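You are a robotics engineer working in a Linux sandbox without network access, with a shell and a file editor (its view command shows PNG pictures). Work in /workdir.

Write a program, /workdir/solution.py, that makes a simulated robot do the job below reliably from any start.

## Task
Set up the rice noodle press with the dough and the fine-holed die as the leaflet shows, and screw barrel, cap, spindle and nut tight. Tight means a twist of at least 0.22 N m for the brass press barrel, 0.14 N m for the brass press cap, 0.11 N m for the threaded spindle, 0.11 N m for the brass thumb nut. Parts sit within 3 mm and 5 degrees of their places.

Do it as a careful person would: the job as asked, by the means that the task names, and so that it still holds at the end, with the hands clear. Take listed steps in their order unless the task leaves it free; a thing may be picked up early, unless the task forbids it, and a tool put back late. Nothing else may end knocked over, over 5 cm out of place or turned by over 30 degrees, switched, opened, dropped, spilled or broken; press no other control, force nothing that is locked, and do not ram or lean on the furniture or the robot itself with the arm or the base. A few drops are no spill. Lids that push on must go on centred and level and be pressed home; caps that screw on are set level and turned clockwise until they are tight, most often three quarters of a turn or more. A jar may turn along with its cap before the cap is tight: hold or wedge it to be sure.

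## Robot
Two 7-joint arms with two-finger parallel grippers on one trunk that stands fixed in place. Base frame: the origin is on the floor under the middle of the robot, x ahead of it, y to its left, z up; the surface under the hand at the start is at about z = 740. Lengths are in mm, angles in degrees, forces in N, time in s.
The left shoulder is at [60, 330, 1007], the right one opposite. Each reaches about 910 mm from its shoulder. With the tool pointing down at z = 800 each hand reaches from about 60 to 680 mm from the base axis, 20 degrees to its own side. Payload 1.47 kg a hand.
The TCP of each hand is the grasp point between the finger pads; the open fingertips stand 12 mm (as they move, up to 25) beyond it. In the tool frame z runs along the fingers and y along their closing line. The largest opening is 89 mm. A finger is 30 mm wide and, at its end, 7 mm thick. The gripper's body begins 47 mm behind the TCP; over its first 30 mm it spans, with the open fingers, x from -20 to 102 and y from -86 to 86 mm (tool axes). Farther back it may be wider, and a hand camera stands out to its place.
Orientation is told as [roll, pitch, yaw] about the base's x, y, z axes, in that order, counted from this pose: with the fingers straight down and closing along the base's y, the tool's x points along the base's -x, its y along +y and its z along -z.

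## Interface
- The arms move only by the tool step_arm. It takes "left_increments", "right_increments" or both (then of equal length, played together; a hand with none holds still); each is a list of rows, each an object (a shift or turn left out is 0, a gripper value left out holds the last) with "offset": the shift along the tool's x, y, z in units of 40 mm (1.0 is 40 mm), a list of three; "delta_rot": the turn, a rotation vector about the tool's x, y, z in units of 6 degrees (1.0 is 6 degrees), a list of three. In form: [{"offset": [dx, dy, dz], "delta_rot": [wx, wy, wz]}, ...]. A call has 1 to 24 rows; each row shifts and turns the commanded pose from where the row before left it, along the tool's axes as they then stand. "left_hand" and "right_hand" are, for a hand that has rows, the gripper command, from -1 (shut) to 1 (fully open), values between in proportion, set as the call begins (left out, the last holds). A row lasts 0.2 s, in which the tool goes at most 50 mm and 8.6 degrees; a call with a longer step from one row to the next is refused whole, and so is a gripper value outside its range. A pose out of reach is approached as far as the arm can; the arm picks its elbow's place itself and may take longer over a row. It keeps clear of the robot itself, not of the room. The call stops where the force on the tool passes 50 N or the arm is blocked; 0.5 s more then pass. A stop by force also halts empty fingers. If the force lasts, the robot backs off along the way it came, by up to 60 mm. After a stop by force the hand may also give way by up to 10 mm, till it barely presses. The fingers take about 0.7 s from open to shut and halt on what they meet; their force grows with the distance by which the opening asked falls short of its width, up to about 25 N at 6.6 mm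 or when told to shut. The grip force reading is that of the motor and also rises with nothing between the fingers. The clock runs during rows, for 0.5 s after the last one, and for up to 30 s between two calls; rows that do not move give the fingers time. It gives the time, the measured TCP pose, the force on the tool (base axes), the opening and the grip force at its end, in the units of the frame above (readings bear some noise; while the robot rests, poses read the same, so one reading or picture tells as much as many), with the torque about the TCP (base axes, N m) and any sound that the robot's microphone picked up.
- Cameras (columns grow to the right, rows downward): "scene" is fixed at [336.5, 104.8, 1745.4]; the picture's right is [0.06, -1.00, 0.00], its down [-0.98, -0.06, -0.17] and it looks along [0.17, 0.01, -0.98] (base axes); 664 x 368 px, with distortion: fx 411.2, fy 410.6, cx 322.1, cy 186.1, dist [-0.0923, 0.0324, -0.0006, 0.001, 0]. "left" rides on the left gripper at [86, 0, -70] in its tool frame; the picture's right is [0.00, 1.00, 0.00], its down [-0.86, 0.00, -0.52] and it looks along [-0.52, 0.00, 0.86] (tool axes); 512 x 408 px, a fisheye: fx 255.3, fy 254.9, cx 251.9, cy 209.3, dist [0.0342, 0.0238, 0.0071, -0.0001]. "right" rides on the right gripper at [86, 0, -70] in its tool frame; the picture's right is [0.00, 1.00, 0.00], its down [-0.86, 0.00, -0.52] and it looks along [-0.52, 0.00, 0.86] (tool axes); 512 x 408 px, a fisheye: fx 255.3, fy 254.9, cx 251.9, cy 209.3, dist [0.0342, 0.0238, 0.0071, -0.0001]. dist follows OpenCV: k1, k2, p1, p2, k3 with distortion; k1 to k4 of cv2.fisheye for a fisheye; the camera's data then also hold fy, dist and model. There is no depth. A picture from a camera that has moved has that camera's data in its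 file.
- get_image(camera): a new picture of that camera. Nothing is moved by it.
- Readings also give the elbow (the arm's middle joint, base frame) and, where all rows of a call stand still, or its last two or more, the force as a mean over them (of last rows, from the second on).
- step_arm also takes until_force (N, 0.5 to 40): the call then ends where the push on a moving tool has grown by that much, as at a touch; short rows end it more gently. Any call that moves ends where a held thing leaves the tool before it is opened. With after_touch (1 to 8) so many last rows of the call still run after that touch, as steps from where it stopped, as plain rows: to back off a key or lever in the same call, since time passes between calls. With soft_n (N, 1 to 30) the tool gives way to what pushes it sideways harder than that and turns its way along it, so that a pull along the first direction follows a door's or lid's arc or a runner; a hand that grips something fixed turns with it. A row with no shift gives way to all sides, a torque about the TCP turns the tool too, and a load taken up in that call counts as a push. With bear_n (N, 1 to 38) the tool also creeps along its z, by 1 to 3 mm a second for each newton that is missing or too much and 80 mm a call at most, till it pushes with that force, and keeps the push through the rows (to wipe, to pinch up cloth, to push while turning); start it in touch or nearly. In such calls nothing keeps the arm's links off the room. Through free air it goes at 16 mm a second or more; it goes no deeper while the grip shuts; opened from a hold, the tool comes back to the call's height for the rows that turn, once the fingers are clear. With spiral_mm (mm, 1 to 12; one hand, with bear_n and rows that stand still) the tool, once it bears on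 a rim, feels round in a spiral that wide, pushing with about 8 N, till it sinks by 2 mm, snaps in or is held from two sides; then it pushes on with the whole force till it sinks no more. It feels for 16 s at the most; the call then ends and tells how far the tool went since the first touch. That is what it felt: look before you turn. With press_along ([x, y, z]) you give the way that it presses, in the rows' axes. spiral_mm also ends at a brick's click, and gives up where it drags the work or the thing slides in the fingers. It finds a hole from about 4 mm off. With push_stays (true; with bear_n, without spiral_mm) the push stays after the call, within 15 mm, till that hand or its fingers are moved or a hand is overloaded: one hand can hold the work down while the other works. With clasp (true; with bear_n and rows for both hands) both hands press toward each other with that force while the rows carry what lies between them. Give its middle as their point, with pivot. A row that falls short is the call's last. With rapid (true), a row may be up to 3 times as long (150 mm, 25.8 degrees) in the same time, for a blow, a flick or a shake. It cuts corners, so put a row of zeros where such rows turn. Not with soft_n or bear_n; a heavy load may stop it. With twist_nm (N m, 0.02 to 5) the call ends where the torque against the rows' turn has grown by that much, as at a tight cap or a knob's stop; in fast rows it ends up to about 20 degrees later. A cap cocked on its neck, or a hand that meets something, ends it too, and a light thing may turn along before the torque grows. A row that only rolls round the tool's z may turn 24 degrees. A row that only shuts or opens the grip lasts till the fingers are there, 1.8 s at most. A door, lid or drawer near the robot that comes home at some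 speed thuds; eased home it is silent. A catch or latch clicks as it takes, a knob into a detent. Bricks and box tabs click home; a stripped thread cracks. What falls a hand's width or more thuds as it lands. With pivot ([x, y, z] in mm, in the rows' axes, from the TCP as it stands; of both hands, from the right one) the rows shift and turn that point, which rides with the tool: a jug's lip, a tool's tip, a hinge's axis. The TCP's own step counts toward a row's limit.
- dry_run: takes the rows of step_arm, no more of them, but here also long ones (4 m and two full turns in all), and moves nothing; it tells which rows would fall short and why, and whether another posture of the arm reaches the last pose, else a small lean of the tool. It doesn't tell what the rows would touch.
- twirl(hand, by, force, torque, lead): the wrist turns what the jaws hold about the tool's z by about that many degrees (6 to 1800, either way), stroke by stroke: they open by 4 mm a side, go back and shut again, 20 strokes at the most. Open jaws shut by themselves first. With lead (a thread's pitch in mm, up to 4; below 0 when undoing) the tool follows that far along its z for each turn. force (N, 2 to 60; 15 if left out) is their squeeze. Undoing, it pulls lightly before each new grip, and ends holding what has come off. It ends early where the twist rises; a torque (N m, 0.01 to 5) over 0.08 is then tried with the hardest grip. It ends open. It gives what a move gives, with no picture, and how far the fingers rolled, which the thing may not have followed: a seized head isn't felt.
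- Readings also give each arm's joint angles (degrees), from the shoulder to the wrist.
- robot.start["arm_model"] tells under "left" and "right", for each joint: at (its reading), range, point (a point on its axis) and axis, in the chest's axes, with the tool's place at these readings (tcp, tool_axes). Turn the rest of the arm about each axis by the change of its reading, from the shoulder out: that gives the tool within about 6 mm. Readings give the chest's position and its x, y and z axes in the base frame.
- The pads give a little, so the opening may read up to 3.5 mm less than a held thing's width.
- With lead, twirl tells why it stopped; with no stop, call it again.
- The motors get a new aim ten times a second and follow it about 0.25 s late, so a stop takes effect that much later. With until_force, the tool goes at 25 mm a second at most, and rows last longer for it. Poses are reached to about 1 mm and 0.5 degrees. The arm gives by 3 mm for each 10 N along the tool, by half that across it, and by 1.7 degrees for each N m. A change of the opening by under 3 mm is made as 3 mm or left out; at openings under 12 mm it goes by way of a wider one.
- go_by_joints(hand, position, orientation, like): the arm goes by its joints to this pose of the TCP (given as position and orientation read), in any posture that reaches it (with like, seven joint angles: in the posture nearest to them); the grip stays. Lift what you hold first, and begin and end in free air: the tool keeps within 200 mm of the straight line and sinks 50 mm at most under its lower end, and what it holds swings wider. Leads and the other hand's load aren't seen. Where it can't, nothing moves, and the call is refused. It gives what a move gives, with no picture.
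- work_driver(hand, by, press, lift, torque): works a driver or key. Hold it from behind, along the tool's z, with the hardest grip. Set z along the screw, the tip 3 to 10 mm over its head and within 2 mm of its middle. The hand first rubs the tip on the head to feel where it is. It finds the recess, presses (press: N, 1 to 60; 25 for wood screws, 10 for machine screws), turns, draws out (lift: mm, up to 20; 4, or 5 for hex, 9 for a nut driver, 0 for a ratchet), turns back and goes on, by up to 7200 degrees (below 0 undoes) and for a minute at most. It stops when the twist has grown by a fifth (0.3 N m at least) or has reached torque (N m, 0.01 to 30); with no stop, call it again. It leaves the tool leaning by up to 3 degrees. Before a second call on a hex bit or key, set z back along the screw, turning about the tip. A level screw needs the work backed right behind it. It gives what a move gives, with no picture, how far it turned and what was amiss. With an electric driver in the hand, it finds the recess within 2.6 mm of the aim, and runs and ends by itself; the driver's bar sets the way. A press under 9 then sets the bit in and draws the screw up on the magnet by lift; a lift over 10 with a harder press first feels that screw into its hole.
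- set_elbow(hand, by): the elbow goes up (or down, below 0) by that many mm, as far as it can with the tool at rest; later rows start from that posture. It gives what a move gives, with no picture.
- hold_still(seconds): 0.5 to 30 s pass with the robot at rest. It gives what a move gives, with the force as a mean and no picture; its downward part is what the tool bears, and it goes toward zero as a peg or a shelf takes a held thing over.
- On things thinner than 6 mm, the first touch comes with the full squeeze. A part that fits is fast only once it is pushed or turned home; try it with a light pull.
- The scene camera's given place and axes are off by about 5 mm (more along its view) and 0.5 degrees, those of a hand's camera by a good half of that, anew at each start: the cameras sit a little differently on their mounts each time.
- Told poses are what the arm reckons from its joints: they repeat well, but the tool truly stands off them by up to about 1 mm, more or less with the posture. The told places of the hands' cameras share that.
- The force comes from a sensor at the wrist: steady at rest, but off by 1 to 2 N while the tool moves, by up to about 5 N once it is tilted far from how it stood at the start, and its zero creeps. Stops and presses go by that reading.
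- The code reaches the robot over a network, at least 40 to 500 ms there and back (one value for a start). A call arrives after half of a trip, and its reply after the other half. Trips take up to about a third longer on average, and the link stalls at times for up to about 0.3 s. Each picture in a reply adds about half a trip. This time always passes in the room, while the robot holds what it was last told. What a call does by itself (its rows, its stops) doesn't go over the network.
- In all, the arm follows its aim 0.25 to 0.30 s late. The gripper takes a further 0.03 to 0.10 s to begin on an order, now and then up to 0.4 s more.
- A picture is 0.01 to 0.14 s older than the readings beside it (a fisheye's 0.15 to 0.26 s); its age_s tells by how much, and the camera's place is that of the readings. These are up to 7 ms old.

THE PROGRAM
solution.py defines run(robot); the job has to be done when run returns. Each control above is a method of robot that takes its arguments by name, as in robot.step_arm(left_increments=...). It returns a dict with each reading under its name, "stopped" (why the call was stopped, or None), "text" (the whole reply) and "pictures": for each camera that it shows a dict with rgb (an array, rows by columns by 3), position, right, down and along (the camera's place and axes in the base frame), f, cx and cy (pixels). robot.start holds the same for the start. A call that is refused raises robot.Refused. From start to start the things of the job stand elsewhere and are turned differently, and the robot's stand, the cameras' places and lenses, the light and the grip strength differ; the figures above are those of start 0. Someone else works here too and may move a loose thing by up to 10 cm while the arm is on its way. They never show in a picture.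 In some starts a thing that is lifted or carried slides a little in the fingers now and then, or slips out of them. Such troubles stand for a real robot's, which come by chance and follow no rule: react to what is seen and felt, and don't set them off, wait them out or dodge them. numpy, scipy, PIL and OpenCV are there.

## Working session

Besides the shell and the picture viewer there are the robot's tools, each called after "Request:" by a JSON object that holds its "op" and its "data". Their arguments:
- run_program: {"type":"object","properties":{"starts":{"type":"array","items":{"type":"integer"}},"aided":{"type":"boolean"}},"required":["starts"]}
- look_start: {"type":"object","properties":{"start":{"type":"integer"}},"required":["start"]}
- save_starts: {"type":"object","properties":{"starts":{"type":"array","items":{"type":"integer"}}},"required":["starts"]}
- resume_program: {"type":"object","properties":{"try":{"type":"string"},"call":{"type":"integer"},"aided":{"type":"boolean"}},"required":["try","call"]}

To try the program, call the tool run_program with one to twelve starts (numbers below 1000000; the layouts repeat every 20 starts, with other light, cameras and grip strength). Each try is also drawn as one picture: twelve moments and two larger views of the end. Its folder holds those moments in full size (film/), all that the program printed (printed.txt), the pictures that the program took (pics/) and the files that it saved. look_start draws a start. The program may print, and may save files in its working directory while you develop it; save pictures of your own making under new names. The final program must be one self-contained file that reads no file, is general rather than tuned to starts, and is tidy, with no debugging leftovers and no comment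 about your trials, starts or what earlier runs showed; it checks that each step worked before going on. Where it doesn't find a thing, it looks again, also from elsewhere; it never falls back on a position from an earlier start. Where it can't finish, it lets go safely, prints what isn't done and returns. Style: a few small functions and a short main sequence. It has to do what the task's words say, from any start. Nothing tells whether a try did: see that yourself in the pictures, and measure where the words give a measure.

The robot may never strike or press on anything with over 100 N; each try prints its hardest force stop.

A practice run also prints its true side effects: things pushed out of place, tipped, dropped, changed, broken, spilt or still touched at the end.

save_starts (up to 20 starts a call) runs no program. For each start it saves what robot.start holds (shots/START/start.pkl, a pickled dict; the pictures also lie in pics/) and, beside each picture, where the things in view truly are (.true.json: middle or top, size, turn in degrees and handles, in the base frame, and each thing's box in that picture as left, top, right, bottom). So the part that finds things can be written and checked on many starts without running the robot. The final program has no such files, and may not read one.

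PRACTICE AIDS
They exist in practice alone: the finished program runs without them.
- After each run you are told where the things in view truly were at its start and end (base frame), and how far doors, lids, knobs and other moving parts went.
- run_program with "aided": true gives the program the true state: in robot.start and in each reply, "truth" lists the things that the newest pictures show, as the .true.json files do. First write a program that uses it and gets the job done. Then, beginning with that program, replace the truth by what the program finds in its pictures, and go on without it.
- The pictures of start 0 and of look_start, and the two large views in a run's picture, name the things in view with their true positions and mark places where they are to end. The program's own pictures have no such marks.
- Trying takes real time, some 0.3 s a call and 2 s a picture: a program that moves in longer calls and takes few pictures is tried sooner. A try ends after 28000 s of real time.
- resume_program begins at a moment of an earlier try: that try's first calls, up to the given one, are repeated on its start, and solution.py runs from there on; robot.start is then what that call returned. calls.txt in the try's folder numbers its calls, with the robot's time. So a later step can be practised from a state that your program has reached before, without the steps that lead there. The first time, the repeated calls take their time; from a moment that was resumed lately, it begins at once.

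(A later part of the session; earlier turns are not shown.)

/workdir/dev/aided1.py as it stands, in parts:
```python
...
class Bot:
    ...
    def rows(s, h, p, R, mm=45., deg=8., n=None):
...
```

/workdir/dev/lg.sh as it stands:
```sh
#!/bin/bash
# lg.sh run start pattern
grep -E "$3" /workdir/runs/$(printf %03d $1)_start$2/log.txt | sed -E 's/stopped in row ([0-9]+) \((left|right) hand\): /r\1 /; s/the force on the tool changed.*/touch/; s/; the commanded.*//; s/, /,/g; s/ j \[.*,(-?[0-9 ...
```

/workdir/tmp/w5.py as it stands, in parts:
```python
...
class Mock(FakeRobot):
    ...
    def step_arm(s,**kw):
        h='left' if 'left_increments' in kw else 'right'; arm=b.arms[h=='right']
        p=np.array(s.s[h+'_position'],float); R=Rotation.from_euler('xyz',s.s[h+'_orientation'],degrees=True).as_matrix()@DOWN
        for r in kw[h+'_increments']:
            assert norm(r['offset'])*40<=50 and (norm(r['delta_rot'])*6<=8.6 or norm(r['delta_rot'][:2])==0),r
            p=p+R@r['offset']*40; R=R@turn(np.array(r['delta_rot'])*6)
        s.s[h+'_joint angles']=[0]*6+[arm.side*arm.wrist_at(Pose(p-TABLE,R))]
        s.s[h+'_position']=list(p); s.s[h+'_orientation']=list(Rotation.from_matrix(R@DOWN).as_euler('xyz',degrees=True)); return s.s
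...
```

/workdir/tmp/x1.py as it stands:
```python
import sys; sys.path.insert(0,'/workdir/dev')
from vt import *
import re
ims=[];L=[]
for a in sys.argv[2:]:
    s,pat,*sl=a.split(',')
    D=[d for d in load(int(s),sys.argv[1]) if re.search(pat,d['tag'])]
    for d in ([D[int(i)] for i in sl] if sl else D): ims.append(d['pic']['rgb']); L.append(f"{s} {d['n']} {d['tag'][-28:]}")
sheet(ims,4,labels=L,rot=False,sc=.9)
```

Request:
{"op": "run_program", "data": {"starts": [32,33,34,35,36,37,38,39,4,6,10,12], "aided": true}}

```text
start 32: the program ran to its end; ended at 698 s after 426 calls; force stops 0; side effects: none; picture: runs/020_start32/film.png
truly, at the start (base frame, mm): three-legged press stand middle [572.0, 11.0, 787.0], turned -91.0 degrees; fine-holed die middle [345.0, 102.0, 763.0], turned 90.0 degrees; rice dough roll middle [480.0, 156.0, 771.0], turned 74.0 degrees; steel piston middle [599.0, -132.0, 755.0], turned 77.0 degrees; press crank middle [419.0, -144.0, 765.0], turned -14.0 degrees; brass press barrel middle [579.0, 144.0, 785.0], turned -102.0 degrees; brass press cap middle [524.0, -132.0, 757.0], turned 96.0 degrees; threaded spindle middle [344.0, -59.0, 796.0], turned 90.0 degrees; brass thumb nut middle [417.0, -58.0, 747.0], turned 142.0 degrees; folded blue t-shirt middle [389.0, -387.0, 771.0], turned -89.0 degrees; tiffin fork middle [406.0, 318.0, 811.0], turned -90.0 degrees; tiffin spoon middle [342.0, 318.0, 811.0], turned -90.0 degrees; star die middle [346.0, 184.0, 763.0], turned 90.0 degrees; wide-holed die middle [345.0, 20.0, 763.0], turned 90.0 degrees; folded blue t-shirt middle [399.0, -382.0, 750.0], turned -91.0 degrees; wooden die board middle [345.0, 66.0, 758.0], turned -90.0 degrees
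truly, at the end (base frame, mm): three-legged press stand middle [572.0, 10.0, 787.0], turned -91.0 degrees; rice dough roll middle [568.0, 10.0, 850.0], turned 59.0 degrees; steel piston middle [567.0, 11.0, 893.0], turned 72.0 degrees; press crank middle [590.0, -15.0, 1009.0], turned -49.0 degrees; brass press barrel middle [568.0, 10.0, 868.0], turned 39.0 degrees; brass press cap middle [568.0, 10.0, 918.0], turned -129.0 degrees; threaded spindle middle [568.0, 10.0, 957.0], turned -136.0 degrees; brass thumb nut middle [568.0, 10.0, 1002.0], turned -45.0 degrees; tiffin fork middle [406.0, 318.0, 811.0], turned -90.0 degrees; tiffin spoon middle [342.0, 318.0, 811.0], turned -90.0 degrees; folded blue t-shirt middle [389.0, -387.0, 771.0], turned -89.0 degrees; sauce cup middle [434.0, 422.0, 755.0], turned 90.0 degrees; stew cup middle [434.0, 508.0, 755.0], turned 90.0 degrees; teal cup lid middle [349.0, 422.0, 746.0], turned 90.0 degrees; folded blue t-shirt middle [399.0, -382.0, 750.0], turned -91.0 degrees; teal cup lid middle [349.0, 508.0, 746.0], turned 90.0 degrees
calls 426 time 697.8 cpu 13

start 33: the program ran to its end; ended at 673 s after 455 calls; force stops 0; side effects: none; picture: runs/020_start33/film.png
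truly, at the start (base frame, mm): three-legged press stand middle [545.0, -81.0, 787.0], turned -85.0 degrees; fine-holed die middle [330.0, 20.0, 763.0], turned 93.0 degrees; rice dough roll middle [434.0, 83.0, 771.0], turned 97.0 degrees; steel piston middle [612.0, -233.0, 755.0], turned 91.0 degrees; press crank middle [408.0, -60.0, 765.0], turned 84.0 degrees; brass press barrel middle [568.0, 62.0, 785.0], turned -27.0 degrees; brass press cap middle [511.0, -226.0, 757.0], turned -127.0 degrees; threaded spindle middle [339.0, -140.0, 796.0], turned 93.0 degrees; brass thumb nut middle [625.0, 181.0, 747.0], turned -138.0 degrees; tiffin spoon middle [342.0, 218.0, 811.0], turned -90.0 degrees; tiffin fork middle [406.0, 218.0, 811.0], turned -90.0 degrees; star die middle [326.0, 102.0, 763.0], turned 93.0 degrees; wooden cutlery block middle [374.0, 220.0, 758.0], turned -90.0 degrees; small steel saucer middle [434.0, 83.0, 745.0], turned 97.0 degrees; folded blue t-shirt middle [389.0, -487.0, 771.0], turned -89.0 degrees; wide-holed die middle [335.0, -61.0, 763.0], turned 93.0 degrees
truly, at the end (base frame, mm): three-legged press stand middle [545.0, -81.0, 787.0], turned -86.0 degrees; press crank middle [552.0, -113.0, 1009.0], turned -71.0 degrees; brass press barrel middle [540.0, -81.0, 868.0], turned 128.0 degrees; brass press cap middle [540.0, -81.0, 918.0], turned 107.0 degrees; threaded spindle middle [540.0, -81.0, 957.0], turned 112.0 degrees; brass thumb nut middle [541.0, -81.0, 1002.0], turned 168.0 degrees; folded blue t-shirt middle [389.0, -487.0, 771.0], turned -89.0 degrees; tiffin carrier frame middle [529.0, 525.0, 838.0], turned -90.0 degrees; stew cup middle [434.0, 408.0, 755.0], turned 90.0 degrees; carrier handle middle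 [394.0, 525.0, 764.0], turned -90.0 degrees; folded blue t-shirt middle [399.0, -482.0, 750.0], turned -91.0 degrees; teal cup lid middle [349.0, 408.0, 746.0], turned 90.0 degrees; tiffin fork middle [406.0, 218.0, 811.0], turned -90.0 degrees; sauce cup middle [434.0, 322.0, 755.0], turned 90.0 degrees; tiffin spoon middle [342.0, 218.0, 811.0], turned -90.0 degrees; teal cup lid middle [349.0, 322.0, 746.0], turned 90.0 degrees
calls 455 time 673.4 cpu 13

start 34: the program ran to its end; ended at 697 s after 452 calls; force stops 0; side effects: none; picture: runs/020_start34/film.png
truly, at the start (base frame, mm): three-legged press stand middle [628.0, 29.0, 787.0], turned -92.0 degrees; fine-holed die middle [391.0, 81.0, 763.0], turned 89.0 degrees; rice dough roll middle [503.0, 188.0, 771.0], turned 88.0 degrees; steel piston middle [709.0, -141.0, 755.0], turned 4.0 degrees; press crank middle [475.0, -107.0, 765.0], turned -89.0 degrees; brass press barrel middle [476.0, 81.0, 785.0], turned 5.0 degrees; brass press cap middle [612.0, -117.0, 757.0], turned 71.0 degrees; threaded spindle middle [390.0, -80.0, 796.0], turned 89.0 degrees; brass thumb nut middle [400.0, -156.0, 747.0], turned 6.0 degrees; tiffin spoon middle [392.0, 318.0, 811.0], turned -90.0 degrees; tiffin fork middle [456.0, 318.0, 811.0], turned -90.0 degrees; star die middle [392.0, 163.0, 763.0], turned 89.0 degrees; wooden cutlery block middle [424.0, 320.0, 758.0], turned -90.0 degrees; small steel saucer middle [503.0, 188.0, 745.0], turned 88.0 degrees; wooden die board middle [391.0, 45.0, 758.0], turned -91.0 degrees; wide-holed die middle [391.0, -1.0, 763.0], turned 89.0 degrees
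truly, at the end (base frame, mm): three-legged press stand middle [628.0, 29.0, 787.0], turned -92.0 degrees; press crank middle [650.0, 51.0, 1009.0], turned 39.0 degrees; brass press barrel middle [623.0, 29.0, 868.0], turned 139.0 degrees; brass press cap middle [623.0, 29.0, 918.0], turned -43.0 degrees; threaded spindle middle [623.0, 29.0, 957.0], turned -138.0 degrees; brass thumb nut middle [623.0, 29.0, 1002.0], turned 158.0 degrees; tiffin spoon middle [392.0, 318.0, 811.0], turned -90.0 degrees; tiffin fork middle [456.0, 318.0, 811.0], turned -90.0 degrees; folded blue t-shirt middle [439.0, -387.0, 771.0], turned -89.0 degrees; teal cup lid middle [399.0, 422.0, 746.0], turned 90.0 degrees; sauce cup middle [484.0, 422.0, 755.0], turned 90.0 degrees; folded blue t-shirt middle [449.0, -382.0, 750.0], turned -91.0 degrees; teal cup lid middle [399.0, 508.0, 746.0], turned 90.0 degrees; stew cup middle [484.0, 508.0, 755.0], turned 90.0 degrees; wooden cutlery block middle [424.0, 320.0, 758.0], turned -90.0 degrees; carrier handle middle [444.0, 625.0, 764.0], turned -90.0 degrees
SLID 104 143.9 barrel:bring_to_press>line_up>look [-0.   0.   5.9] [0. 0. 0.]
calls 452 time 696.6 cpu 13

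start 35: the program ran to its end; ended at 763 s after 436 calls; force stops 0; side effects: none; picture: runs/020_start35/film.png
truly, at the start (base frame, mm): three-legged press stand middle [606.0, -24.0, 787.0], turned -86.0 degrees; fine-holed die middle [381.0, -21.0, 763.0], turned 84.0 degrees; rice dough roll middle [492.0, 138.0, 771.0], turned 87.0 degrees; steel piston middle [686.0, -177.0, 755.0], turned 58.0 degrees; press crank middle [469.0, -128.0, 765.0], turned -104.0 degrees; brass press barrel middle [614.0, 151.0, 785.0], turned 101.0 degrees; brass press cap middle [561.0, -165.0, 757.0], turned 73.0 degrees; threaded spindle middle [365.0, -181.0, 796.0], turned 84.0 degrees; brass thumb nut middle [681.0, 124.0, 747.0], turned 40.0 degrees; wide-holed die middle [373.0, -103.0, 763.0], turned 84.0 degrees; tiffin spoon middle [392.0, 268.0, 811.0], turned -90.0 degrees; wooden die board middle [377.0, -57.0, 758.0], turned -96.0 degrees; tiffin fork middle [456.0, 268.0, 811.0], turned -90.0 degrees; folded blue t-shirt middle [439.0, -437.0, 771.0], turned -89.0 degrees; folded blue t-shirt middle [449.0, -432.0, 750.0], turned -91.0 degrees; star die middle [389.0, 60.0, 763.0], turned 84.0 degrees
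truly, at the end (base frame, mm): three-legged press stand middle [606.0, -24.0, 787.0], turned -86.0 degrees; rice dough roll middle [569.0, 172.0, 759.0], turned -44.0 degrees; steel piston middle [686.0, -177.0, 755.0], turned 58.0 degrees; press crank middle [469.0, -128.0, 765.0], turned -104.0 degrees; brass press barrel middle [602.0, -24.0, 868.0], turned -155.0 degrees; brass press cap middle [561.0, -165.0, 757.0], turned 73.0 degrees; threaded spindle middle [365.0, -181.0, 796.0], turned 84.0 degrees; brass thumb nut middle [682.0, 124.0, 747.0], turned 41.0 degrees; folded blue t-shirt middle [439.0, -437.0, 771.0], turned -89.0 degrees; tiffin spoon middle [392.0, 268.0, 811.0], turned -90.0 degrees; tiffin fork middle [456.0, 268.0, 811.0], turned -90.0 degrees; teal cup lid middle [399.0, 458.0, 746.0], turned 90.0 degrees; folded blue t-shirt middle [449.0, -432.0, 750.0], turned -91.0 degrees; stew cup middle [484.0, 458.0, 755.0], turned 90.0 degrees; teal cup lid middle [399.0, 372.0, 746.0], turned 90.0 degrees; sauce cup middle [484.0, 372.0, 755.0], turned 90.0 degrees
TROUBLE 145 204.1 dough:bring_to_press>line_up>travel stopped in row 5 (left hand): the held thing left the tool; the commanded pose is now the 
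TROUBLE 212 338.9 dough:pick>hand_over>present>travel stopped in row 5 (left hand): the held thing left the tool; the commanded pose is now the 
TROUBLE 278 464.4 dough:pick>hand_over>present>travel stopped in row 4 (right hand): the held thing left the tool; the commanded pose is now the
TROUBLE 345 595.0 dough:pick>pick_toppled>close_on the fingers did not close on the dough
TROUBLE 428 740.5 dough:pick>hand_over>close_on the fingers did not close on the dough
Not fitted: dough, piston, cap, spindle, crank, nut (the fingers did not close on the dough).
calls 436 time 763.4 cpu 69

start 36: the program ran to its end; ended at 752 s after 479 calls; force stops 0; side effects: none; picture: runs/020_start36/film.png
truly, at the start (base frame, mm): three-legged press stand middle [500.0, 21.0, 787.0], turned -94.0 degrees; fine-holed die middle [342.0, 70.0, 763.0], turned 92.0 degrees; rice dough roll middle [502.0, 186.0, 771.0], turned 85.0 degrees; steel piston middle [642.0, -55.0, 755.0], turned -134.0 degrees; press crank middle [414.0, -126.0, 765.0], turned 77.0 degrees; brass press barrel middle [625.0, 195.0, 785.0], turned 26.0 degrees; brass press cap middle [485.0, -104.0, 757.0], turned 90.0 degrees; threaded spindle middle [347.0, -91.0, 796.0], turned 92.0 degrees; brass thumb nut middle [627.0, 36.0, 747.0], turned -15.0 degrees; star die middle [340.0, 152.0, 763.0], turned 92.0 degrees; tiffin spoon middle [342.0, 318.0, 811.0], turned -90.0 degrees; tiffin fork middle [406.0, 318.0, 811.0], turned -90.0 degrees; wide-holed die middle [344.0, -12.0, 763.0], turned 92.0 degrees; wooden die board middle [343.0, 34.0, 758.0], turned -88.0 degrees; folded blue t-shirt middle [389.0, -387.0, 771.0], turned -89.0 degrees; small steel saucer middle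 [502.0, 186.0, 745.0], turned 85.0 degrees
truly, at the end (base frame, mm): three-legged press stand middle [451.0, 62.0, 787.0], turned -89.0 degrees; steel piston middle [447.0, 62.0, 893.0], turned -110.0 degrees; press crank middle [418.0, 81.0, 1009.0], turned 146.0 degrees; brass press barrel middle [447.0, 62.0, 868.0], turned -99.0 degrees; brass press cap middle [447.0, 62.0, 918.0], turned -52.0 degrees; threaded spindle middle [447.0, 62.0, 957.0], turned -121.0 degrees; brass thumb nut middle [447.0, 62.0, 1002.0], turned -11.0 degrees; tiffin fork middle [406.0, 318.0, 811.0], turned -90.0 degrees; tiffin spoon middle [342.0, 318.0, 811.0], turned -90.0 degrees; folded blue t-shirt middle [389.0, -387.0, 771.0], turned -89.0 degrees; sauce cup middle [434.0, 422.0, 755.0], turned 90.0 degrees; stew cup middle [434.0, 508.0, 755.0], turned 90.0 degrees; folded blue t-shirt middle [399.0, -382.0, 750.0], turned -91.0 degrees; teal cup lid middle [349.0, 422.0, 746.0], turned 90.0 degrees; teal cup lid middle [349.0, 508.0, 746.0], turned 90.0 degrees; wooden cutlery block middle [374.0, 320.0, 758.0], turned -90.0 degrees
TROUBLE 24 30.3 :survey>calibrate the views of the stand disagree
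calls 479 time 752.2 cpu 16

start 37: the program ran to its end; ended at 885 s after 569 calls; force stops 0; side effects: none; picture: runs/020_start37/film.png
truly, at the start (base frame, mm): three-legged press stand middle [602.0, -8.0, 787.0], turned 5.0 degrees; fine-holed die middle [369.0, 77.0, 763.0], turned 87.0 degrees; rice dough roll middle [476.0, 143.0, 771.0], turned 87.0 degrees; steel piston middle [456.0, -63.0, 755.0], turned -75.0 degrees; press crank middle [523.0, -155.0, 765.0], turned -148.0 degrees; brass press barrel middle [622.0, 143.0, 785.0], turned -36.0 degrees; brass press cap middle [680.0, -163.0, 757.0], turned -19.0 degrees; threaded spindle middle [362.0, -84.0, 796.0], turned 87.0 degrees; brass thumb nut middle [379.0, 224.0, 747.0], turned -85.0 degrees; tiffin fork middle [456.0, 318.0, 811.0], turned -90.0 degrees; tiffin spoon middle [392.0, 318.0, 811.0], turned -90.0 degrees; star die middle [373.0, 159.0, 763.0], turned 87.0 degrees; small steel saucer middle [476.0, 143.0, 745.0], turned 87.0 degrees; wooden cutlery block middle [424.0, 320.0, 758.0], turned -90.0 degrees; wooden die board middle [368.0, 41.0, 758.0], turned -93.0 degrees; wide-holed die middle [365.0, -5.0, 763.0], turned 87.0 degrees
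truly, at the end (base frame, mm): three-legged press stand middle [603.0, -7.0, 787.0], turned 5.0 degrees; press crank middle [625.0, -37.0, 1009.0], turned -50.0 degrees; brass press barrel middle [603.0, -12.0, 868.0], turned 82.0 degrees; brass press cap middle [603.0, -12.0, 918.0], turned -100.0 degrees; threaded spindle middle [603.0, -12.0, 957.0], turned -137.0 degrees; brass thumb nut middle [603.0, -12.0, 1002.0], turned 109.0 degrees; tiffin spoon middle [392.0, 318.0, 811.0], turned -90.0 degrees; tiffin fork middle [456.0, 318.0, 811.0], turned -90.0 degrees; folded blue t-shirt middle [439.0, -387.0, 771.0], turned -89.0 degrees; teal cup lid middle [399.0, 422.0, 746.0], turned 90.0 degrees; sauce cup middle [484.0, 422.0, 755.0], turned 90.0 degrees; teal cup lid middle [399.0, 508.0, 746.0], turned 90.0 degrees; folded blue t-shirt middle [449.0, -382.0, 750.0], turned -91.0 degrees; stew cup middle [484.0, 508.0, 755.0], turned 90.0 degrees; wooden cutlery block middle [424.0, 320.0, 758.0], turned -90.0 degrees; carrier handle middle [444.0, 625.0, 764.0], turned -90.0 degrees
SLID 166 227.9 dough:bring_to_press>line_up>look [ 0.   0.  14.4] [ 0.  0. -0.]
TROUBLE 173 235.1 dough:bring_to_press>set_in>height the dough slipped out
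calls 569 time 885.5 cpu 33

start 38: the program ran to its end; ended at 680 s after 445 calls; force stops 0; side effects: none; picture: runs/020_start38/film.png
truly, at the start (base frame, mm): three-legged press stand middle [566.0, 84.0, 787.0], turned -97.0 degrees; fine-holed die middle [341.0, 133.0, 763.0], turned 90.0 degrees; rice dough roll middle [459.0, 230.0, 771.0], turned 90.0 degrees; steel piston middle [420.0, 95.0, 755.0], turned 13.0 degrees; press crank middle [340.0, -146.0, 765.0], turned 48.0 degrees; brass press barrel middle [615.0, 239.0, 785.0], turned 21.0 degrees; brass press cap middle [531.0, -80.0, 757.0], turned 91.0 degrees; threaded spindle middle [342.0, -28.0, 796.0], turned 90.0 degrees; brass thumb nut middle [278.0, -59.0, 747.0], turned 163.0 degrees; tiffin fork middle [406.0, 368.0, 811.0], turned -90.0 degrees; tiffin spoon middle [342.0, 368.0, 811.0], turned -90.0 degrees; star die middle [341.0, 215.0, 763.0], turned 90.0 degrees; small steel saucer middle [459.0, 230.0, 745.0], turned 90.0 degrees; wooden die board middle [342.0, 97.0, 758.0], turned -90.0 degrees; wide-holed die middle [342.0, 51.0, 763.0], turned 90.0 degrees; wooden cutlery block middle [374.0, 370.0, 758.0], turned -90.0 degrees
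truly, at the end (base frame, mm): three-legged press stand middle [565.0, 83.0, 787.0], turned -98.0 degrees; press crank middle [548.0, 116.0, 1009.0], turned 111.0 degrees; brass press barrel middle [560.0, 84.0, 868.0], turned 171.0 degrees; brass press cap middle [560.0, 84.0, 918.0], turned -170.0 degrees; threaded spindle middle [560.0, 84.0, 957.0], turned -156.0 degrees; brass thumb nut middle [560.0, 84.0, 1002.0], turned 51.0 degrees; tiffin fork middle [406.0, 368.0, 811.0], turned -90.0 degrees; tiffin spoon middle [342.0, 368.0, 811.0], turned -90.0 degrees; sauce cup middle [434.0, 472.0, 755.0], turned 90.0 degrees; folded blue t-shirt middle [389.0, -337.0, 771.0], turned -89.0 degrees; wooden cutlery block middle [374.0, 370.0, 758.0], turned -90.0 degrees; teal cup lid middle [349.0, 472.0, 746.0], turned 90.0 degrees; stew cup middle [434.0, 558.0, 755.0], turned 90.0 degrees; folded blue t-shirt middle [399.0, -333.0, 750.0], turned -91.0 degrees; teal cup lid middle [349.0, 558.0, 746.0], turned 90.0 degrees; tiffin carrier lid middle [524.0, 360.0, 754.0], turned 90.0 degrees
calls 445 time 680.0 cpu 13

start 39: the program ran to its end; ended at 834 s after 450 calls; force stops 0; side effects: none; picture: runs/020_start39/film.png
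truly, at the start (base frame, mm): three-legged press stand middle [626.0, -25.0, 787.0], turned 172.0 degrees; fine-holed die middle [400.0, 10.0, 763.0], turned 85.0 degrees; rice dough roll middle [519.0, 133.0, 771.0], turned 95.0 degrees; steel piston middle [760.0, -188.0, 755.0], turned -149.0 degrees; press crank middle [501.0, -122.0, 765.0], turned 97.0 degrees; brass press barrel middle [666.0, 140.0, 785.0], turned 155.0 degrees; brass press cap middle [576.0, -163.0, 757.0], turned 96.0 degrees; threaded spindle middle [386.0, -151.0, 796.0], turned 85.0 degrees; brass thumb nut middle [438.0, 175.0, 747.0], turned -41.0 degrees; tiffin fork middle [456.0, 268.0, 811.0], turned -90.0 degrees; tiffin spoon middle [392.0, 268.0, 811.0], turned -90.0 degrees; star die middle [408.0, 91.0, 763.0], turned 85.0 degrees; wide-holed die middle [393.0, -72.0, 763.0], turned 85.0 degrees; wooden cutlery block middle [424.0, 270.0, 758.0], turned -90.0 degrees; small steel saucer middle [519.0, 133.0, 745.0], turned 95.0 degrees; wooden die board middle [397.0, -26.0, 758.0], turned -95.0 degrees
truly, at the end (base frame, mm): three-legged press stand middle [626.0, -23.0, 787.0], turned 169.0 degrees; fine-holed die middle [627.0, -19.0, 821.0], turned 98.0 degrees; rice dough roll middle [627.0, -19.0, 850.0], turned 84.0 degrees; steel piston middle [627.0, -19.0, 893.0], turned -132.0 degrees; press crank middle [651.0, -43.0, 1009.0], turned -45.0 degrees; brass press barrel middle [627.0, -19.0, 868.0], turned 26.0 degrees; brass press cap middle [627.0, -19.0, 918.0], turned -116.0 degrees; threaded spindle middle [627.0, -19.0, 957.0], turned -132.0 degrees; brass thumb nut middle [627.0, -19.0, 1002.0], turned 119.0 degrees; folded blue t-shirt middle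 [439.0, -437.0, 771.0], turned -89.0 degrees; tiffin spoon middle [392.0, 268.0, 811.0], turned -90.0 degrees; tiffin fork middle [456.0, 268.0, 811.0], turned -90.0 degrees; teal cup lid middle [399.0, 458.0, 746.0], turned 90.0 degrees; folded blue t-shirt middle [449.0, -432.0, 750.0], turned -91.0 degrees; stew cup middle [484.0, 458.0, 755.0], turned 90.0 degrees; teal cup lid middle [399.0, 372.0, 746.0], turned 90.0 degrees
SLID 120 208.7 barrel:bring_to_press>set_in>look [-0.1  0.   2.8] [ 0. -0.  0.]
calls 450 time 834.3 cpu 13

start 4: the program ran to its end; ended at 720 s after 425 calls; force stops 0; side effects: none; picture: runs/020_start4/film.png
truly, at the start (base frame, mm): three-legged press stand middle [511.0, 39.0, 787.0], turned -90.0 degrees; fine-holed die middle [332.0, 63.0, 763.0], turned 98.0 degrees; rice dough roll middle [444.0, 175.0, 771.0], turned 91.0 degrees; steel piston middle [623.0, -154.0, 755.0], turned 93.0 degrees; press crank middle [414.0, -164.0, 765.0], turned -4.0 degrees; brass press barrel middle [632.0, 245.0, 785.0], turned -108.0 degrees; brass press cap middle [537.0, -98.0, 757.0], turned 52.0 degrees; threaded spindle middle [354.0, -97.0, 796.0], turned 98.0 degrees; brass thumb nut middle [582.0, 159.0, 747.0], turned -95.0 degrees; tiffin fork middle [406.0, 318.0, 811.0], turned -90.0 degrees; tiffin spoon middle [342.0, 318.0, 811.0], turned -90.0 degrees; wooden cutlery block middle [374.0, 320.0, 758.0], turned -90.0 degrees; star die middle [321.0, 144.0, 763.0], turned 98.0 degrees; small steel saucer middle [444.0, 175.0, 745.0], turned 91.0 degrees; tiffin carrier lid middle [524.0, 310.0, 754.0], turned 90.0 degrees; sauce cup middle [434.0, 422.0, 755.0], turned 90.0 degrees
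truly, at the end (base frame, mm): three-legged press stand middle [511.0, 39.0, 787.0], turned -90.0 degrees; press crank middle [476.0, 25.0, 1009.0], turned -155.0 degrees; brass press barrel middle [507.0, 39.0, 868.0], turned 135.0 degrees; brass press cap middle [507.0, 39.0, 918.0], turned -25.0 degrees; threaded spindle middle [507.0, 39.0, 957.0], turned -152.0 degrees; brass thumb nut middle [507.0, 39.0, 1002.0], turned 59.0 degrees; tiffin fork middle [406.0, 318.0, 811.0], turned -90.0 degrees; tiffin spoon middle [342.0, 318.0, 811.0], turned -90.0 degrees; folded blue t-shirt middle [389.0, -387.0, 771.0], turned -89.0 degrees; sauce cup middle [434.0, 422.0, 755.0], turned 90.0 degrees; stew cup middle [434.0, 508.0, 755.0], turned 90.0 degrees; folded blue t-shirt middle [399.0, -382.0, 750.0], turned -91.0 degrees; teal cup lid middle [349.0, 422.0, 746.0], turned 90.0 degrees; teal cup lid middle [349.0, 508.0, 746.0], turned 90.0 degrees; wooden cutlery block middle [374.0, 320.0, 758.0], turned -90.0 degrees; tiffin carrier frame middle [529.0, 625.0, 838.0], turned -90.0 degrees
calls 425 time 719.9 cpu 13

start 6: the program ran to its end; ended at 631 s after 428 calls; force stops 0; side effects: none; picture: runs/020_start6/film.png
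truly, at the start (base frame, mm): three-legged press stand middle [609.0, 28.0, 787.0], turned -85.0 degrees; fine-holed die middle [395.0, 162.0, 763.0], turned 95.0 degrees; rice dough roll middle [509.0, 180.0, 771.0], turned 90.0 degrees; steel piston middle [669.0, -108.0, 755.0], turned -86.0 degrees; press crank middle [426.0, -119.0, 765.0], turned -48.0 degrees; brass press barrel middle [690.0, 193.0, 785.0], turned -86.0 degrees; brass press cap middle [603.0, 189.0, 757.0], turned -14.0 degrees; threaded spindle middle [409.0, 2.0, 796.0], turned 95.0 degrees; brass thumb nut middle [530.0, -142.0, 747.0], turned 169.0 degrees; tiffin fork middle [456.0, 318.0, 811.0], turned -90.0 degrees; tiffin spoon middle [392.0, 318.0, 811.0], turned -90.0 degrees; star die middle [387.0, 244.0, 763.0], turned 95.0 degrees; wooden cutlery block middle [424.0, 320.0, 758.0], turned -90.0 degrees; small steel saucer middle [509.0, 180.0, 745.0], turned 90.0 degrees; tiffin carrier lid middle [574.0, 310.0, 754.0], turned 90.0 degrees; wooden die board middle [398.0, 126.0, 758.0], turned -85.0 degrees
truly, at the end (base frame, mm): three-legged press stand middle [609.0, 28.0, 787.0], turned -86.0 degrees; press crank middle [574.0, 42.0, 1009.0], turned 155.0 degrees; brass press barrel middle [605.0, 28.0, 868.0], turned -38.0 degrees; brass press cap middle [605.0, 28.0, 918.0], turned 148.0 degrees; threaded spindle middle [605.0, 28.0, 957.0], turned -112.0 degrees; brass thumb nut middle [605.0, 28.0, 1002.0], turned -102.0 degrees; tiffin spoon middle [392.0, 318.0, 811.0], turned -90.0 degrees; tiffin fork middle [456.0, 318.0, 811.0], turned -90.0 degrees; folded blue t-shirt middle [439.0, -387.0, 771.0], turned -89.0 degrees; teal cup lid middle [399.0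, 422.0, 746.0], turned 90.0 degrees; sauce cup middle [484.0, 422.0, 755.0], turned 90.0 degrees; teal cup lid middle [399.0, 508.0, 746.0], turned 90.0 degrees; folded blue t-shirt middle [449.0, -382.0, 750.0], turned -91.0 degrees; stew cup middle [484.0, 508.0, 755.0], turned 90.0 degrees; wooden cutlery block middle [424.0, 320.0, 758.0], turned -90.0 degrees; carrier handle middle [444.0, 625.0, 764.0], turned -90.0 degrees
calls 428 time 630.7 cpu 13

start 10: the program ran to its end; ended at 2010 s after 935 calls; force stops 0; side effects: none; picture: runs/020_start10/film.png
truly, at the start (base frame, mm): three-legged press stand middle [638.0, -25.0, 787.0], turned -90.0 degrees; fine-holed die middle [425.0, 44.0, 763.0], turned 89.0 degrees; rice dough roll middle [612.0, 130.0, 771.0], turned 99.0 degrees; steel piston middle [700.0, -180.0, 755.0], turned 29.0 degrees; press crank middle [506.0, -244.0, 765.0], turned 58.0 degrees; brass press barrel middle [716.0, 151.0, 785.0], turned 60.0 degrees; brass press cap middle [607.0, -152.0, 757.0], turned -67.0 degrees; threaded spindle middle [421.0, -117.0, 796.0], turned 89.0 degrees; brass thumb nut middle [751.0, -52.0, 747.0], turned -99.0 degrees; tiffin spoon middle [442.0, 268.0, 811.0], turned -90.0 degrees; tiffin fork middle [506.0, 268.0, 811.0], turned -90.0 degrees; star die middle [426.0, 126.0, 763.0], turned 89.0 degrees; folded blue t-shirt middle [489.0, -436.0, 771.0], turned -89.0 degrees; wide-holed die middle [423.0, -38.0, 763.0], turned 89.0 degrees; folded blue t-shirt middle [499.0, -432.0, 750.0], turned -91.0 degrees; wooden cutlery block middle [474.0, 270.0, 758.0], turned -90.0 degrees
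truly, at the end (base frame, mm): three-legged press stand middle [638.0, -24.0, 787.0], turned -90.0 degrees; fine-holed die middle [620.0, -45.0, 741.0], turned 124.0 degrees; rice dough roll middle [633.0, -57.0, 770.0], turned 89.0 degrees; steel piston middle [700.0, -180.0, 755.0], turned 29.0 degrees; press crank middle [506.0, -244.0, 765.0], turned 58.0 degrees; brass press barrel middle [634.0, -24.0, 868.0], turned -136.0 degrees; brass press cap middle [607.0, -152.0, 757.0], turned -67.0 degrees; threaded spindle middle [421.0, -117.0, 796.0], turned 89.0 degrees; brass thumb nut middle [734.0, -1.0, 747.0], turned 151.0 degrees; tiffin spoon middle [442.0, 268.0, 811.0], turned -90.0 degrees; folded blue t-shirt middle [489.0, -436.0, 771.0], turned -89.0 degrees; tiffin fork middle [506.0, 268.0, 811.0], turned -90.0 degrees; teal cup lid middle [449.0, 458.0, 746.0], turned 90.0 degrees; folded blue t-shirt middle [499.0, -432.0, 750.0], turned -91.0 degrees; teal cup lid middle [449.0, 372.0, 746.0], turned 90.0 degrees; stew cup middle [534.0, 458.0, 755.0], turned 90.0 degrees
TROUBLE 73 115.0 nut:make_handy>move_to_free_spot>put_down>travel stopped in row 4 (right hand): the held thing left the tool; the commanded pose is now the
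TROUBLE 73 115.0 nut:make_handy>move_to_free_spot>put_down>height the nut slipped out
SLID 106 175.6 die:bring_to_press>line_up>look [0. 0. 3.] [-0. -0.  0.]
TROUBLE 109 179.6 die:bring_to_press>set_in the die met nothing
TROUBLE 111 182.2 die:bring_to_press>put_down>travel stopped in row 2 (left hand): the held thing left the tool; the commanded pose is now the 
TROUBLE 111 182.2 die:bring_to_press>put_down>height the die slipped out
TROUBLE 222 362.6 dough: the dough does not sit in its place
TROUBLE 467 931.4 dough:pick>pick_upright>hover the dough is not where it seemed to be
TROUBLE 576 1165.5 dough:pick>pick_upright>hover the dough is not where it seemed to be
TROUBLE 681 1395.4 dough:pick>pick_upright>hover the dough is not where it seemed to be
TROUBLE 932 2003.3 dough:pick>pick_upright>hover the dough is not where it seemed to be
Not fitted: dough, piston, cap, spindle, crank, nut (the dough is not where it seemed to be).
calls 935 time 2009.4 cpu 209

start 12: the program ran to its end; ended at 635 s after 413 calls; force stops 0; side effects: none; picture: runs/020_start12/film.png
truly, at the start (base frame, mm): three-legged press stand middle [572.0, 11.0, 787.0], turned -91.0 degrees; fine-holed die middle [345.0, 102.0, 763.0], turned 90.0 degrees; rice dough roll middle [480.0, 156.0, 771.0], turned 74.0 degrees; steel piston middle [599.0, -132.0, 755.0], turned 77.0 degrees; press crank middle [419.0, -144.0, 765.0], turned -14.0 degrees; brass press barrel middle [579.0, 144.0, 785.0], turned -102.0 degrees; brass press cap middle [524.0, -132.0, 757.0], turned 96.0 degrees; threaded spindle middle [344.0, -59.0, 796.0], turned 90.0 degrees; brass thumb nut middle [417.0, -58.0, 747.0], turned 142.0 degrees; star die middle [346.0, 184.0, 763.0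], turned 90.0 degrees; wide-holed die middle [345.0, 20.0, 763.0], turned 90.0 degrees; tiffin fork middle [406.0, 318.0, 811.0], turned -90.0 degrees; folded blue t-shirt middle [389.0, -387.0, 771.0], turned -89.0 degrees; tiffin spoon middle [342.0, 318.0, 811.0], turned -90.0 degrees; wooden die board middle [345.0, 66.0, 758.0], turned -90.0 degrees; folded blue t-shirt middle [399.0, -382.0, 750.0], turned -91.0 degrees
truly, at the end (base frame, mm): three-legged press stand middle [572.0, 10.0, 787.0], turned -91.0 degrees; rice dough roll middle [569.0, 11.0, 850.0], turned 45.0 degrees; steel piston middle [568.0, 10.0, 893.0], turned 69.0 degrees; press crank middle [587.0, -17.0, 1009.0], turned -55.0 degrees; brass press barrel middle [568.0, 10.0, 868.0], turned -21.0 degrees; brass press cap middle [568.0, 10.0, 918.0], turned -133.0 degrees; threaded spindle middle [568.0, 10.0, 957.0], turned 128.0 degrees; brass thumb nut middle [568.0, 10.0, 1002.0], turned -54.0 degrees; tiffin fork middle [406.0, 318.0, 811.0], turned -90.0 degrees; tiffin spoon middle [342.0, 318.0, 811.0], turned -90.0 degrees; folded blue t-shirt middle [389.0, -387.0, 771.0], turned -89.0 degrees; sauce cup middle [434.0, 422.0, 755.0], turned 90.0 degrees; stew cup middle [434.0, 508.0, 755.0], turned 90.0 degrees; teal cup lid middle [349.0, 422.0, 746.0], turned 90.0 degrees; folded blue t-shirt middle [399.0, -382.0, 750.0], turned -91.0 degrees; teal cup lid middle [349.0, 508.0, 746.0], turned 90.0 degrees
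calls 413 time 634.5 cpu 13
```

```bash
cd /workdir; for s in 32 33 34 35 36 37 38 39 4 6 10 12; do echo -n "$s: "; grep -hE "^[0-9]+ [0-9.]+ (dough:.*(close_on|line_up|set_in)|barrel:pick.*close_on)" runs/020_start$s/log.txt | sed -E 's/^[0-9]+ [0-9.]+ (.).*(close_on|line_up|set_in).* w ([0-9.]+) ([0-9.]+) .*/\1\2 \3 \4/; s/close_on/C/; s/line_up/L/; s/set_in/S/' | uniq -w7 | tr '\n' ';'; echo; done; dev/lg.sh 20 10 '^(10[2-9]|11[01]) ' 190 | cut -d' ' -f1,3-;  python tmp/x1.py 20 10,die:bring 10,die:is_seated 35,dough.*toppled,0 35,dough.*hand_over,0
```

```text
32: bC 51.5 24.9;dC 35.9 2.4;dL 35.9 2.8;dS 35.9 2.6;
33: bC 52.1 27.7;dC 36.1 2.9;dL 36.1 2.3;dS 36.1 2.2;
34: bC 52.0 20.6;dC 36.4 2.1;dL 36.4 2.8;dS 36.4 2.5;
35: bC 51.6 22.5;dC 38.1 1.6;dL 35.1 0.1;dC 35.9 3.1;dC 36.5 3.3;dC 37.5 0.2;dC 58.9 0.1;dC 35.9 1.0;dC 34.8 0.0;dC 58.9 0.1;
36: bC 52.1 22.8;dC 36.5 3.7;dL 36.5 2.4;dL 36.0 2.1;dL 36.5 2.1;dL 36.0 2.6;dL 36.5 2.3;dL 36.0 2.9;dL 36.5 2.1;dL 36.0 2.6;dS 36.0 2.2;
37: bC 52.1 25.1;dC 36.7 3.1;dL 35.1 0.0;dC 35.9 2.8;dL 35.9 1.6;dL 35.6 2.1;dL 35.9 1.7;dS 35.6 1.6;
38: bC 51.6 25.5;dC 35.9 2.8;dL 35.9 3.0;dS 35.9 2.0;
39: bC 52.0 28.1;dC 36.0 2.4;dL 36.0 2.4;dS 36.0 2.2;
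4: bC 51.4 20.2;dC 36.3 3.0;dL 35.9 2.6;dS 35.9 2.5;
6: bC 51.6 22.2;dC 36.4 2.3;dL 36.0 2.5;dS 36.0 2.1;
10: bC 51.2 27.5;dC 36.0 3.3;dL 36.0 2.0;dS 36.0 2.9;
12: bC 52.0 21.7;dC 36.4 3.7;dL 36.0 1.9;dS 36.0 2.8;
102 die:bring_to_press>line_up>travel>move l [424.4,43.7,925.7] [0.0,0.0,-135.0] F [-0.4,-0.4,-0.9] T [0.06,-0.06,0.01] w 50.4 27.6 j7 86
103 die:bring_to_press>line_up>travel>move l [634.2,-26.7,926.2] [-0.2,-0.2,-128.6] F [0.3,-0.2,-0.2] T [0.02,0.01,0.02] w 50.4 26.3 j7 96
104 die:bring_to_press>line_up>travel>move l [633.5,-24.6,880.1] [0.3,-0.1,-128.6] F [0.0,-0.2,-0.2] T [0.03,-0.01,0.02] w 50.4 27.0 j7 98
105 die:bring_to_press>line_up>look>look l [633.4,-24.8,880.1] [0.3,-0.1,-128.6] F [-0.1,-0.1,-0.3] T [0.02,-0.02,0.02] w 50.4 26.6 j7 98
106 26 die:bring_to_press>line_up>look ring [633.5 -25. ] -90.0 known [633.5 -26. 0. ] TRUE [634.0,-24.0,858.0] bottom 116.0 tilt 0 yaw 96.0 rel [ 1. -0.1 22.1]
107 die:bring_to_press>line_up>move l [634.3,-26.4,873.0] [-0.1,0.3,-120.7] F [-0.1,-0.1,-0.7] T [0.0,-0.01,0.02] w 50.4 26.6 j7 106
108 die:bring_to_press>line_up>settle>move l [633.3,-26.0,863.0] [0.0,-0.2,-121.2] F [0.0,-0.2,-0.2] T [0.04,-0.01,0.01] w 50.4 26.7 j7 106
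109 die:bring_to_press>set_in>lower>move l [633.4,-25.7,857.3] [0.0,-0.2,-121.2] F [-1.0,0.4,3.3] T [0.04,-0.06,0.01] w 50.4 26.5 j7 106
110 die:bring_to_press>put_down>travel>move l [632.5,-25.5,926.9] [-0.1,-0.2,-121.3] F [-0.2,0.0,-0.6] T [0.02,-0.03,0.01] w 50.4 26.2 j7 104
111 die:bring_to_press>put_down>travel>move l [573.1,-5.5,927.8] [0.1,0.1,-125.1] F [-0.4,0.0,-0.1] T [0.02,-0.05,0.01] w 0.0 22.5 j7 105 !! r2 the held thing left the tool
```

View /workdir/tmp/a.png

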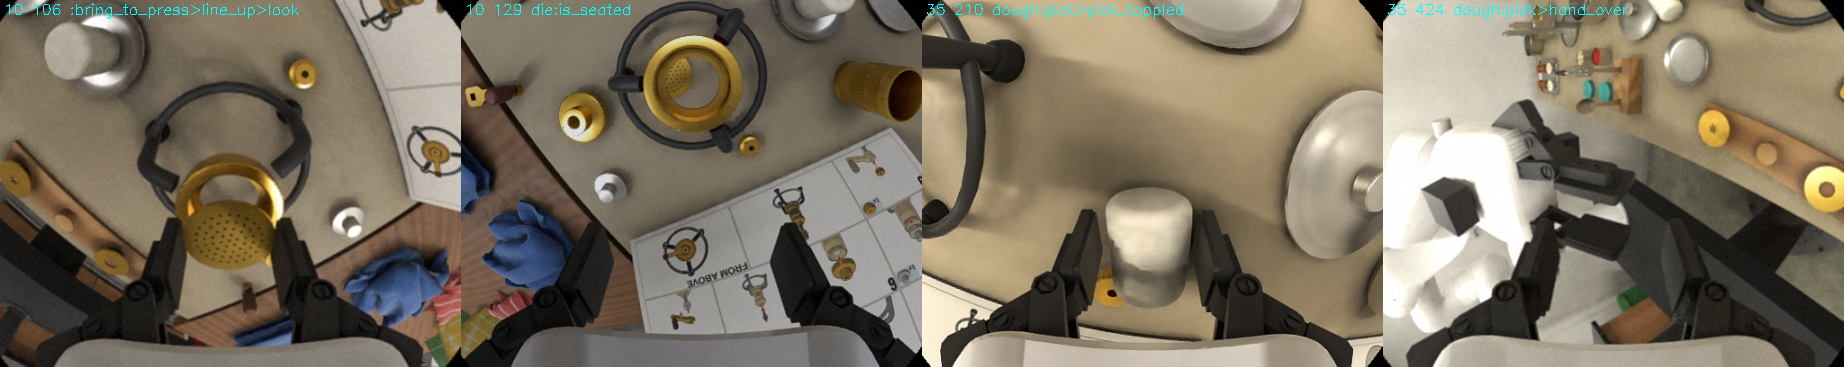

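```bash
cd /workdir; dev/lg.sh 20 35 'dough:.*(close_on)' 150 | head -5 | cut -d' ' -f1,2,5-; cat > solution.py <<'EOF'
import numpy as np
Z={"offset":[0,0,0],"delta_rot":[0,0,0]}
def run(robot):
    def s(rows,w=None):
        r=robot.step_arm(left_increments=rows, **({'left_hand':2*w/89-1} if w else {})); s.dt=r['time']-s.t; s.t=r['time']; return r
    s.t=0
    for w in (35.2,34.6,34):
        o=[]
        for i in range(24):
            s([Z],59); a=s([Z],w); dt=s.dt; b=s([Z]*3); c=s([{"offset":[0,0,1/40]}]*4); s([Z],59); s([{"offset":[0,0,-4/40]}])
            o.append(f"{a['left_grip_width']}/{a['left_gripper_force']}{'*' if dt>1.5 else ''}>{b['left_grip_width']}:{c['left_contact_force'][2]-b['left_contact_force'][2]:.1f}")
        print(w,*o)
EOF
```

```text
144 202.6 [491.9,138.9,806.9] [0.0,-0.1,149.9] F [-0.1,0.0,0.3] T [0.02,-0.01,0.01] w 38.1 1.6 j7 -4 !! r1 the
211 337.3 [638.3,136.9,773.7] [-0.3,12.2,14.2] F [-0.1,0.5,0.9] T [-0.02,-0.04,0.02] w 35.9 3.1 j7 -141
277 462.7 [540.6,134.8,778.8] [0.0,0.1,-4.8] F [0.3,-0.3,0.4] T [0.06,0.06,0.01] w 36.5 3.3 j7 -140 !! r1 the 
344 594.0 [628.9,185.3,772.0] [0.0,-24.2,-132.5] F [-0.2,0.1,0.3] T [0.01,-0.01,0.03] w 37.5 0.2 j7 44 !! r1 t
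345 595.0 [629.0,185.2,772.3] [0.0,-24.1,-132.5] F [0.0,-0.3,0.5] T [0.05,-0.02,0.01] w 58.9 0.1 j7 44
```

Request:
{"op": "resume_program", "data": {"try": "020_start35", "call": 143, "aided": true}}

```text
start 35: the program ran to its end; ended at 682 s after 432 calls; force stops 0; side effects: none; picture: runs/021_start35/film.png
truly, at the start (base frame, mm): three-legged press stand middle [606.0, -24.0, 787.0], turned -86.0 degrees; fine-holed die middle [381.0, -21.0, 763.0], turned 84.0 degrees; rice dough roll middle [492.0, 138.0, 771.0], turned 87.0 degrees; steel piston middle [686.0, -177.0, 755.0], turned 58.0 degrees; press crank middle [469.0, -128.0, 765.0], turned -104.0 degrees; brass press barrel middle [614.0, 151.0, 785.0], turned 101.0 degrees; brass press cap middle [561.0, -165.0, 757.0], turned 73.0 degrees; threaded spindle middle [365.0, -181.0, 796.0], turned 84.0 degrees; brass thumb nut middle [681.0, 124.0, 747.0], turned 40.0 degrees; wide-holed die middle [373.0, -103.0, 763.0], turned 84.0 degrees; tiffin spoon middle [392.0, 268.0, 811.0], turned -90.0 degrees; wooden die board middle [377.0, -57.0, 758.0], turned -96.0 degrees; tiffin fork middle [456.0, 268.0, 811.0], turned -90.0 degrees; folded blue t-shirt middle [439.0, -437.0, 771.0], turned -89.0 degrees; folded blue t-shirt middle [449.0, -432.0, 750.0], turned -91.0 degrees; star die middle [389.0, 60.0, 763.0], turned 84.0 degrees
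truly, at the end (base frame, mm): three-legged press stand middle [606.0, -24.0, 787.0], turned -86.0 degrees; fine-holed die middle [602.0, -25.0, 821.0], turned 64.0 degrees; rice dough roll middle [512.0, 125.0, 771.0], turned 92.0 degrees; steel piston middle [686.0, -177.0, 755.0], turned 58.0 degrees; press crank middle [469.0, -128.0, 765.0], turned -104.0 degrees; brass press barrel middle [602.0, -24.0, 868.0], turned -155.0 degrees; brass press cap middle [561.0, -165.0, 757.0], turned 73.0 degrees; threaded spindle middle [365.0, -181.0, 796.0], turned 84.0 degrees; brass thumb nut middle [681.0, 124.0, 747.0], turned 40.0 degrees; small steel saucer middle [498.0, 134.0, 745.0], turned 87.0 degrees; tiffin fork middle [456.0, 268.0, 811.0], turned -90.0 degrees; star die middle [389.0, 60.0, 763.0], turned 84.0 degrees; wooden cutlery block middle [424.0, 270.0, 758.0], turned -90.0 degrees; tiffin carrier lid middle [574.0, 260.0, 754.0], turned 90.0 degrees; tiffin spoon middle [392.0, 268.0, 811.0], turned -90.0 degrees; wooden die board middle [377.0, -57.0, 758.0], turned -96.0 degrees
35.2 34.3/4.7>34.3:4.2 36.5/2.3>36.5:2.7 33.2/17.3>36.7:2.8 35.1/2.8*>35.1:0.3 35.1/2.8*>35.1:3.0 35.1/3.2>34.8:3.5 35.9/2.8>35.6:2.5 35.9/2.2>35.6:0.0 35.6/2.2>35.6:2.6 35.6/2.2>35.6:1.3 34.3/3.1>34.3:-0.1 35.9/4.2>35.6:4.0 35.9/4.1*>35.9:2.1 36.7/3.7*>35.9:2.6 35.9/3.3>35.6:2.5 35.9/3.2>35.1:4.6 36.5/2.7>35.9:3.1 35.9/3.9>35.1:3.1 36.5/3.2>35.9:2.2 36.5/4.7>35.6:2.2 35.6/2.7>35.1:3.0 36.5/2.5>36.5:3.3 33.2/0.0*>37.5:2.9 36.5/3.2>35.9:2.0
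34.6 35.1/3.9*>35.1:2.8 35.1/3.6>34.8:3.2 35.6/3.4>35.1:2.3 35.1/3.8>34.8:3.6 35.6/3.9>35.6:3.2 35.1/4.2>34.3:3.0 35.6/3.1*>35.1:5.2 35.1/3.5>34.8:3.0 35.6/3.3>35.6:2.5 35.1/3.1>34.8:1.7 35.6/3.2>35.6:2.0 35.1/4.2*>35.9:2.1 35.6/5.1*>34.3:2.5 34.8/2.4>34.3:2.5 35.6/2.3>35.1:1.9 34.8/7.5>36.5:2.6 35.6/2.4>35.1:1.3 37.3/4.8*>34.8:1.7 37.5/0.1*>35.6:2.4 34.0/2.4*>34.0:3.4 34.8/2.1>34.3:3.3 34.8/1.3>34.8:2.5 34.3/0.1*>34.3:2.3 34.8/0.5>34.8:3.0
34 35.1/0.2*>35.1:2.7 34.3/1.1>34.0:5.5 34.3/0.4>34.3:2.6 34.0/0.8>34.0:2.8 34.0/0.0>34.0:3.8 34.3/0.5>34.3:3.6 34.0/1.4>34.0:2.2 34.3/0.7>34.0:1.8 34.3/0.4>34.3:2.4 34.0/0.9>33.5:2.7 34.0/0.2>34.0:2.4 34.3/0.8>34.3:2.1 34.0/1.2>33.5:1.8 34.0/0.1>34.0:3.1 34.3/0.6>34.3:1.5 34.0/0.8>33.5:2.4 34.0/0.4>34.0:2.0 34.3/0.0>34.3:3.1 34.0/0.2>33.5:2.0 34.3/0.1>34.0:1.8 34.3/0.1>34.3:3.0 33.5/0.0>33.5:2.7 34.0/0.0>34.0:2.4 34.3/0.1>34.3:2.3
```

```bash
cd /workdir; cat > solution.py <<'EOF'
import numpy as np
Z={"offset":[0,0,0],"delta_rot":[0,0,0]}
def run(robot):
    def s(rows,w=None):
        r=robot.step_arm(left_increments=rows, **({'left_hand':2*w/89-1} if w else {})); s.dt=r['time']-s.t; s.t=r['time']; return r
    s.t=0
    def series(tag,start,rows,n=14):
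        o=[]
        for i in range(n):
            s([Z],59); s([Z],start); a=s(rows(i),35.2); dt=s.dt; b=s([Z]*3)
            o.append(f"{a['left_grip_width']}{'*' if dt>1.55+.2*(len(rows(i))>3) else ''}{'!' if a['stopped'] else ''}"+(f">{b['left_grip_width']}" if abs(a['left_grip_width']-b['left_grip_width'])>.5 else ''))
        print(tag,*o)
    series('moving',59,lambda i:[{"offset":[0,0,.004*(-1)**i]}])
    series('still',59,lambda i:[Z])
    series('from 45',45,lambda i:[Z])
    s([Z],59); s([{"offset":[0,0,.35]},Z])
    series('deep',59,lambda i:[Z])
    s([Z],59); s([{"offset":[0,0,-.35]},Z])
    for k in range(4):
        s([Z],59); s([{"delta_rot":[0,0,1.4]},Z]); series(f'turn{k}',59,lambda i:[Z],8)
    s([Z],59)
EOF
```

```text
(no output)
```

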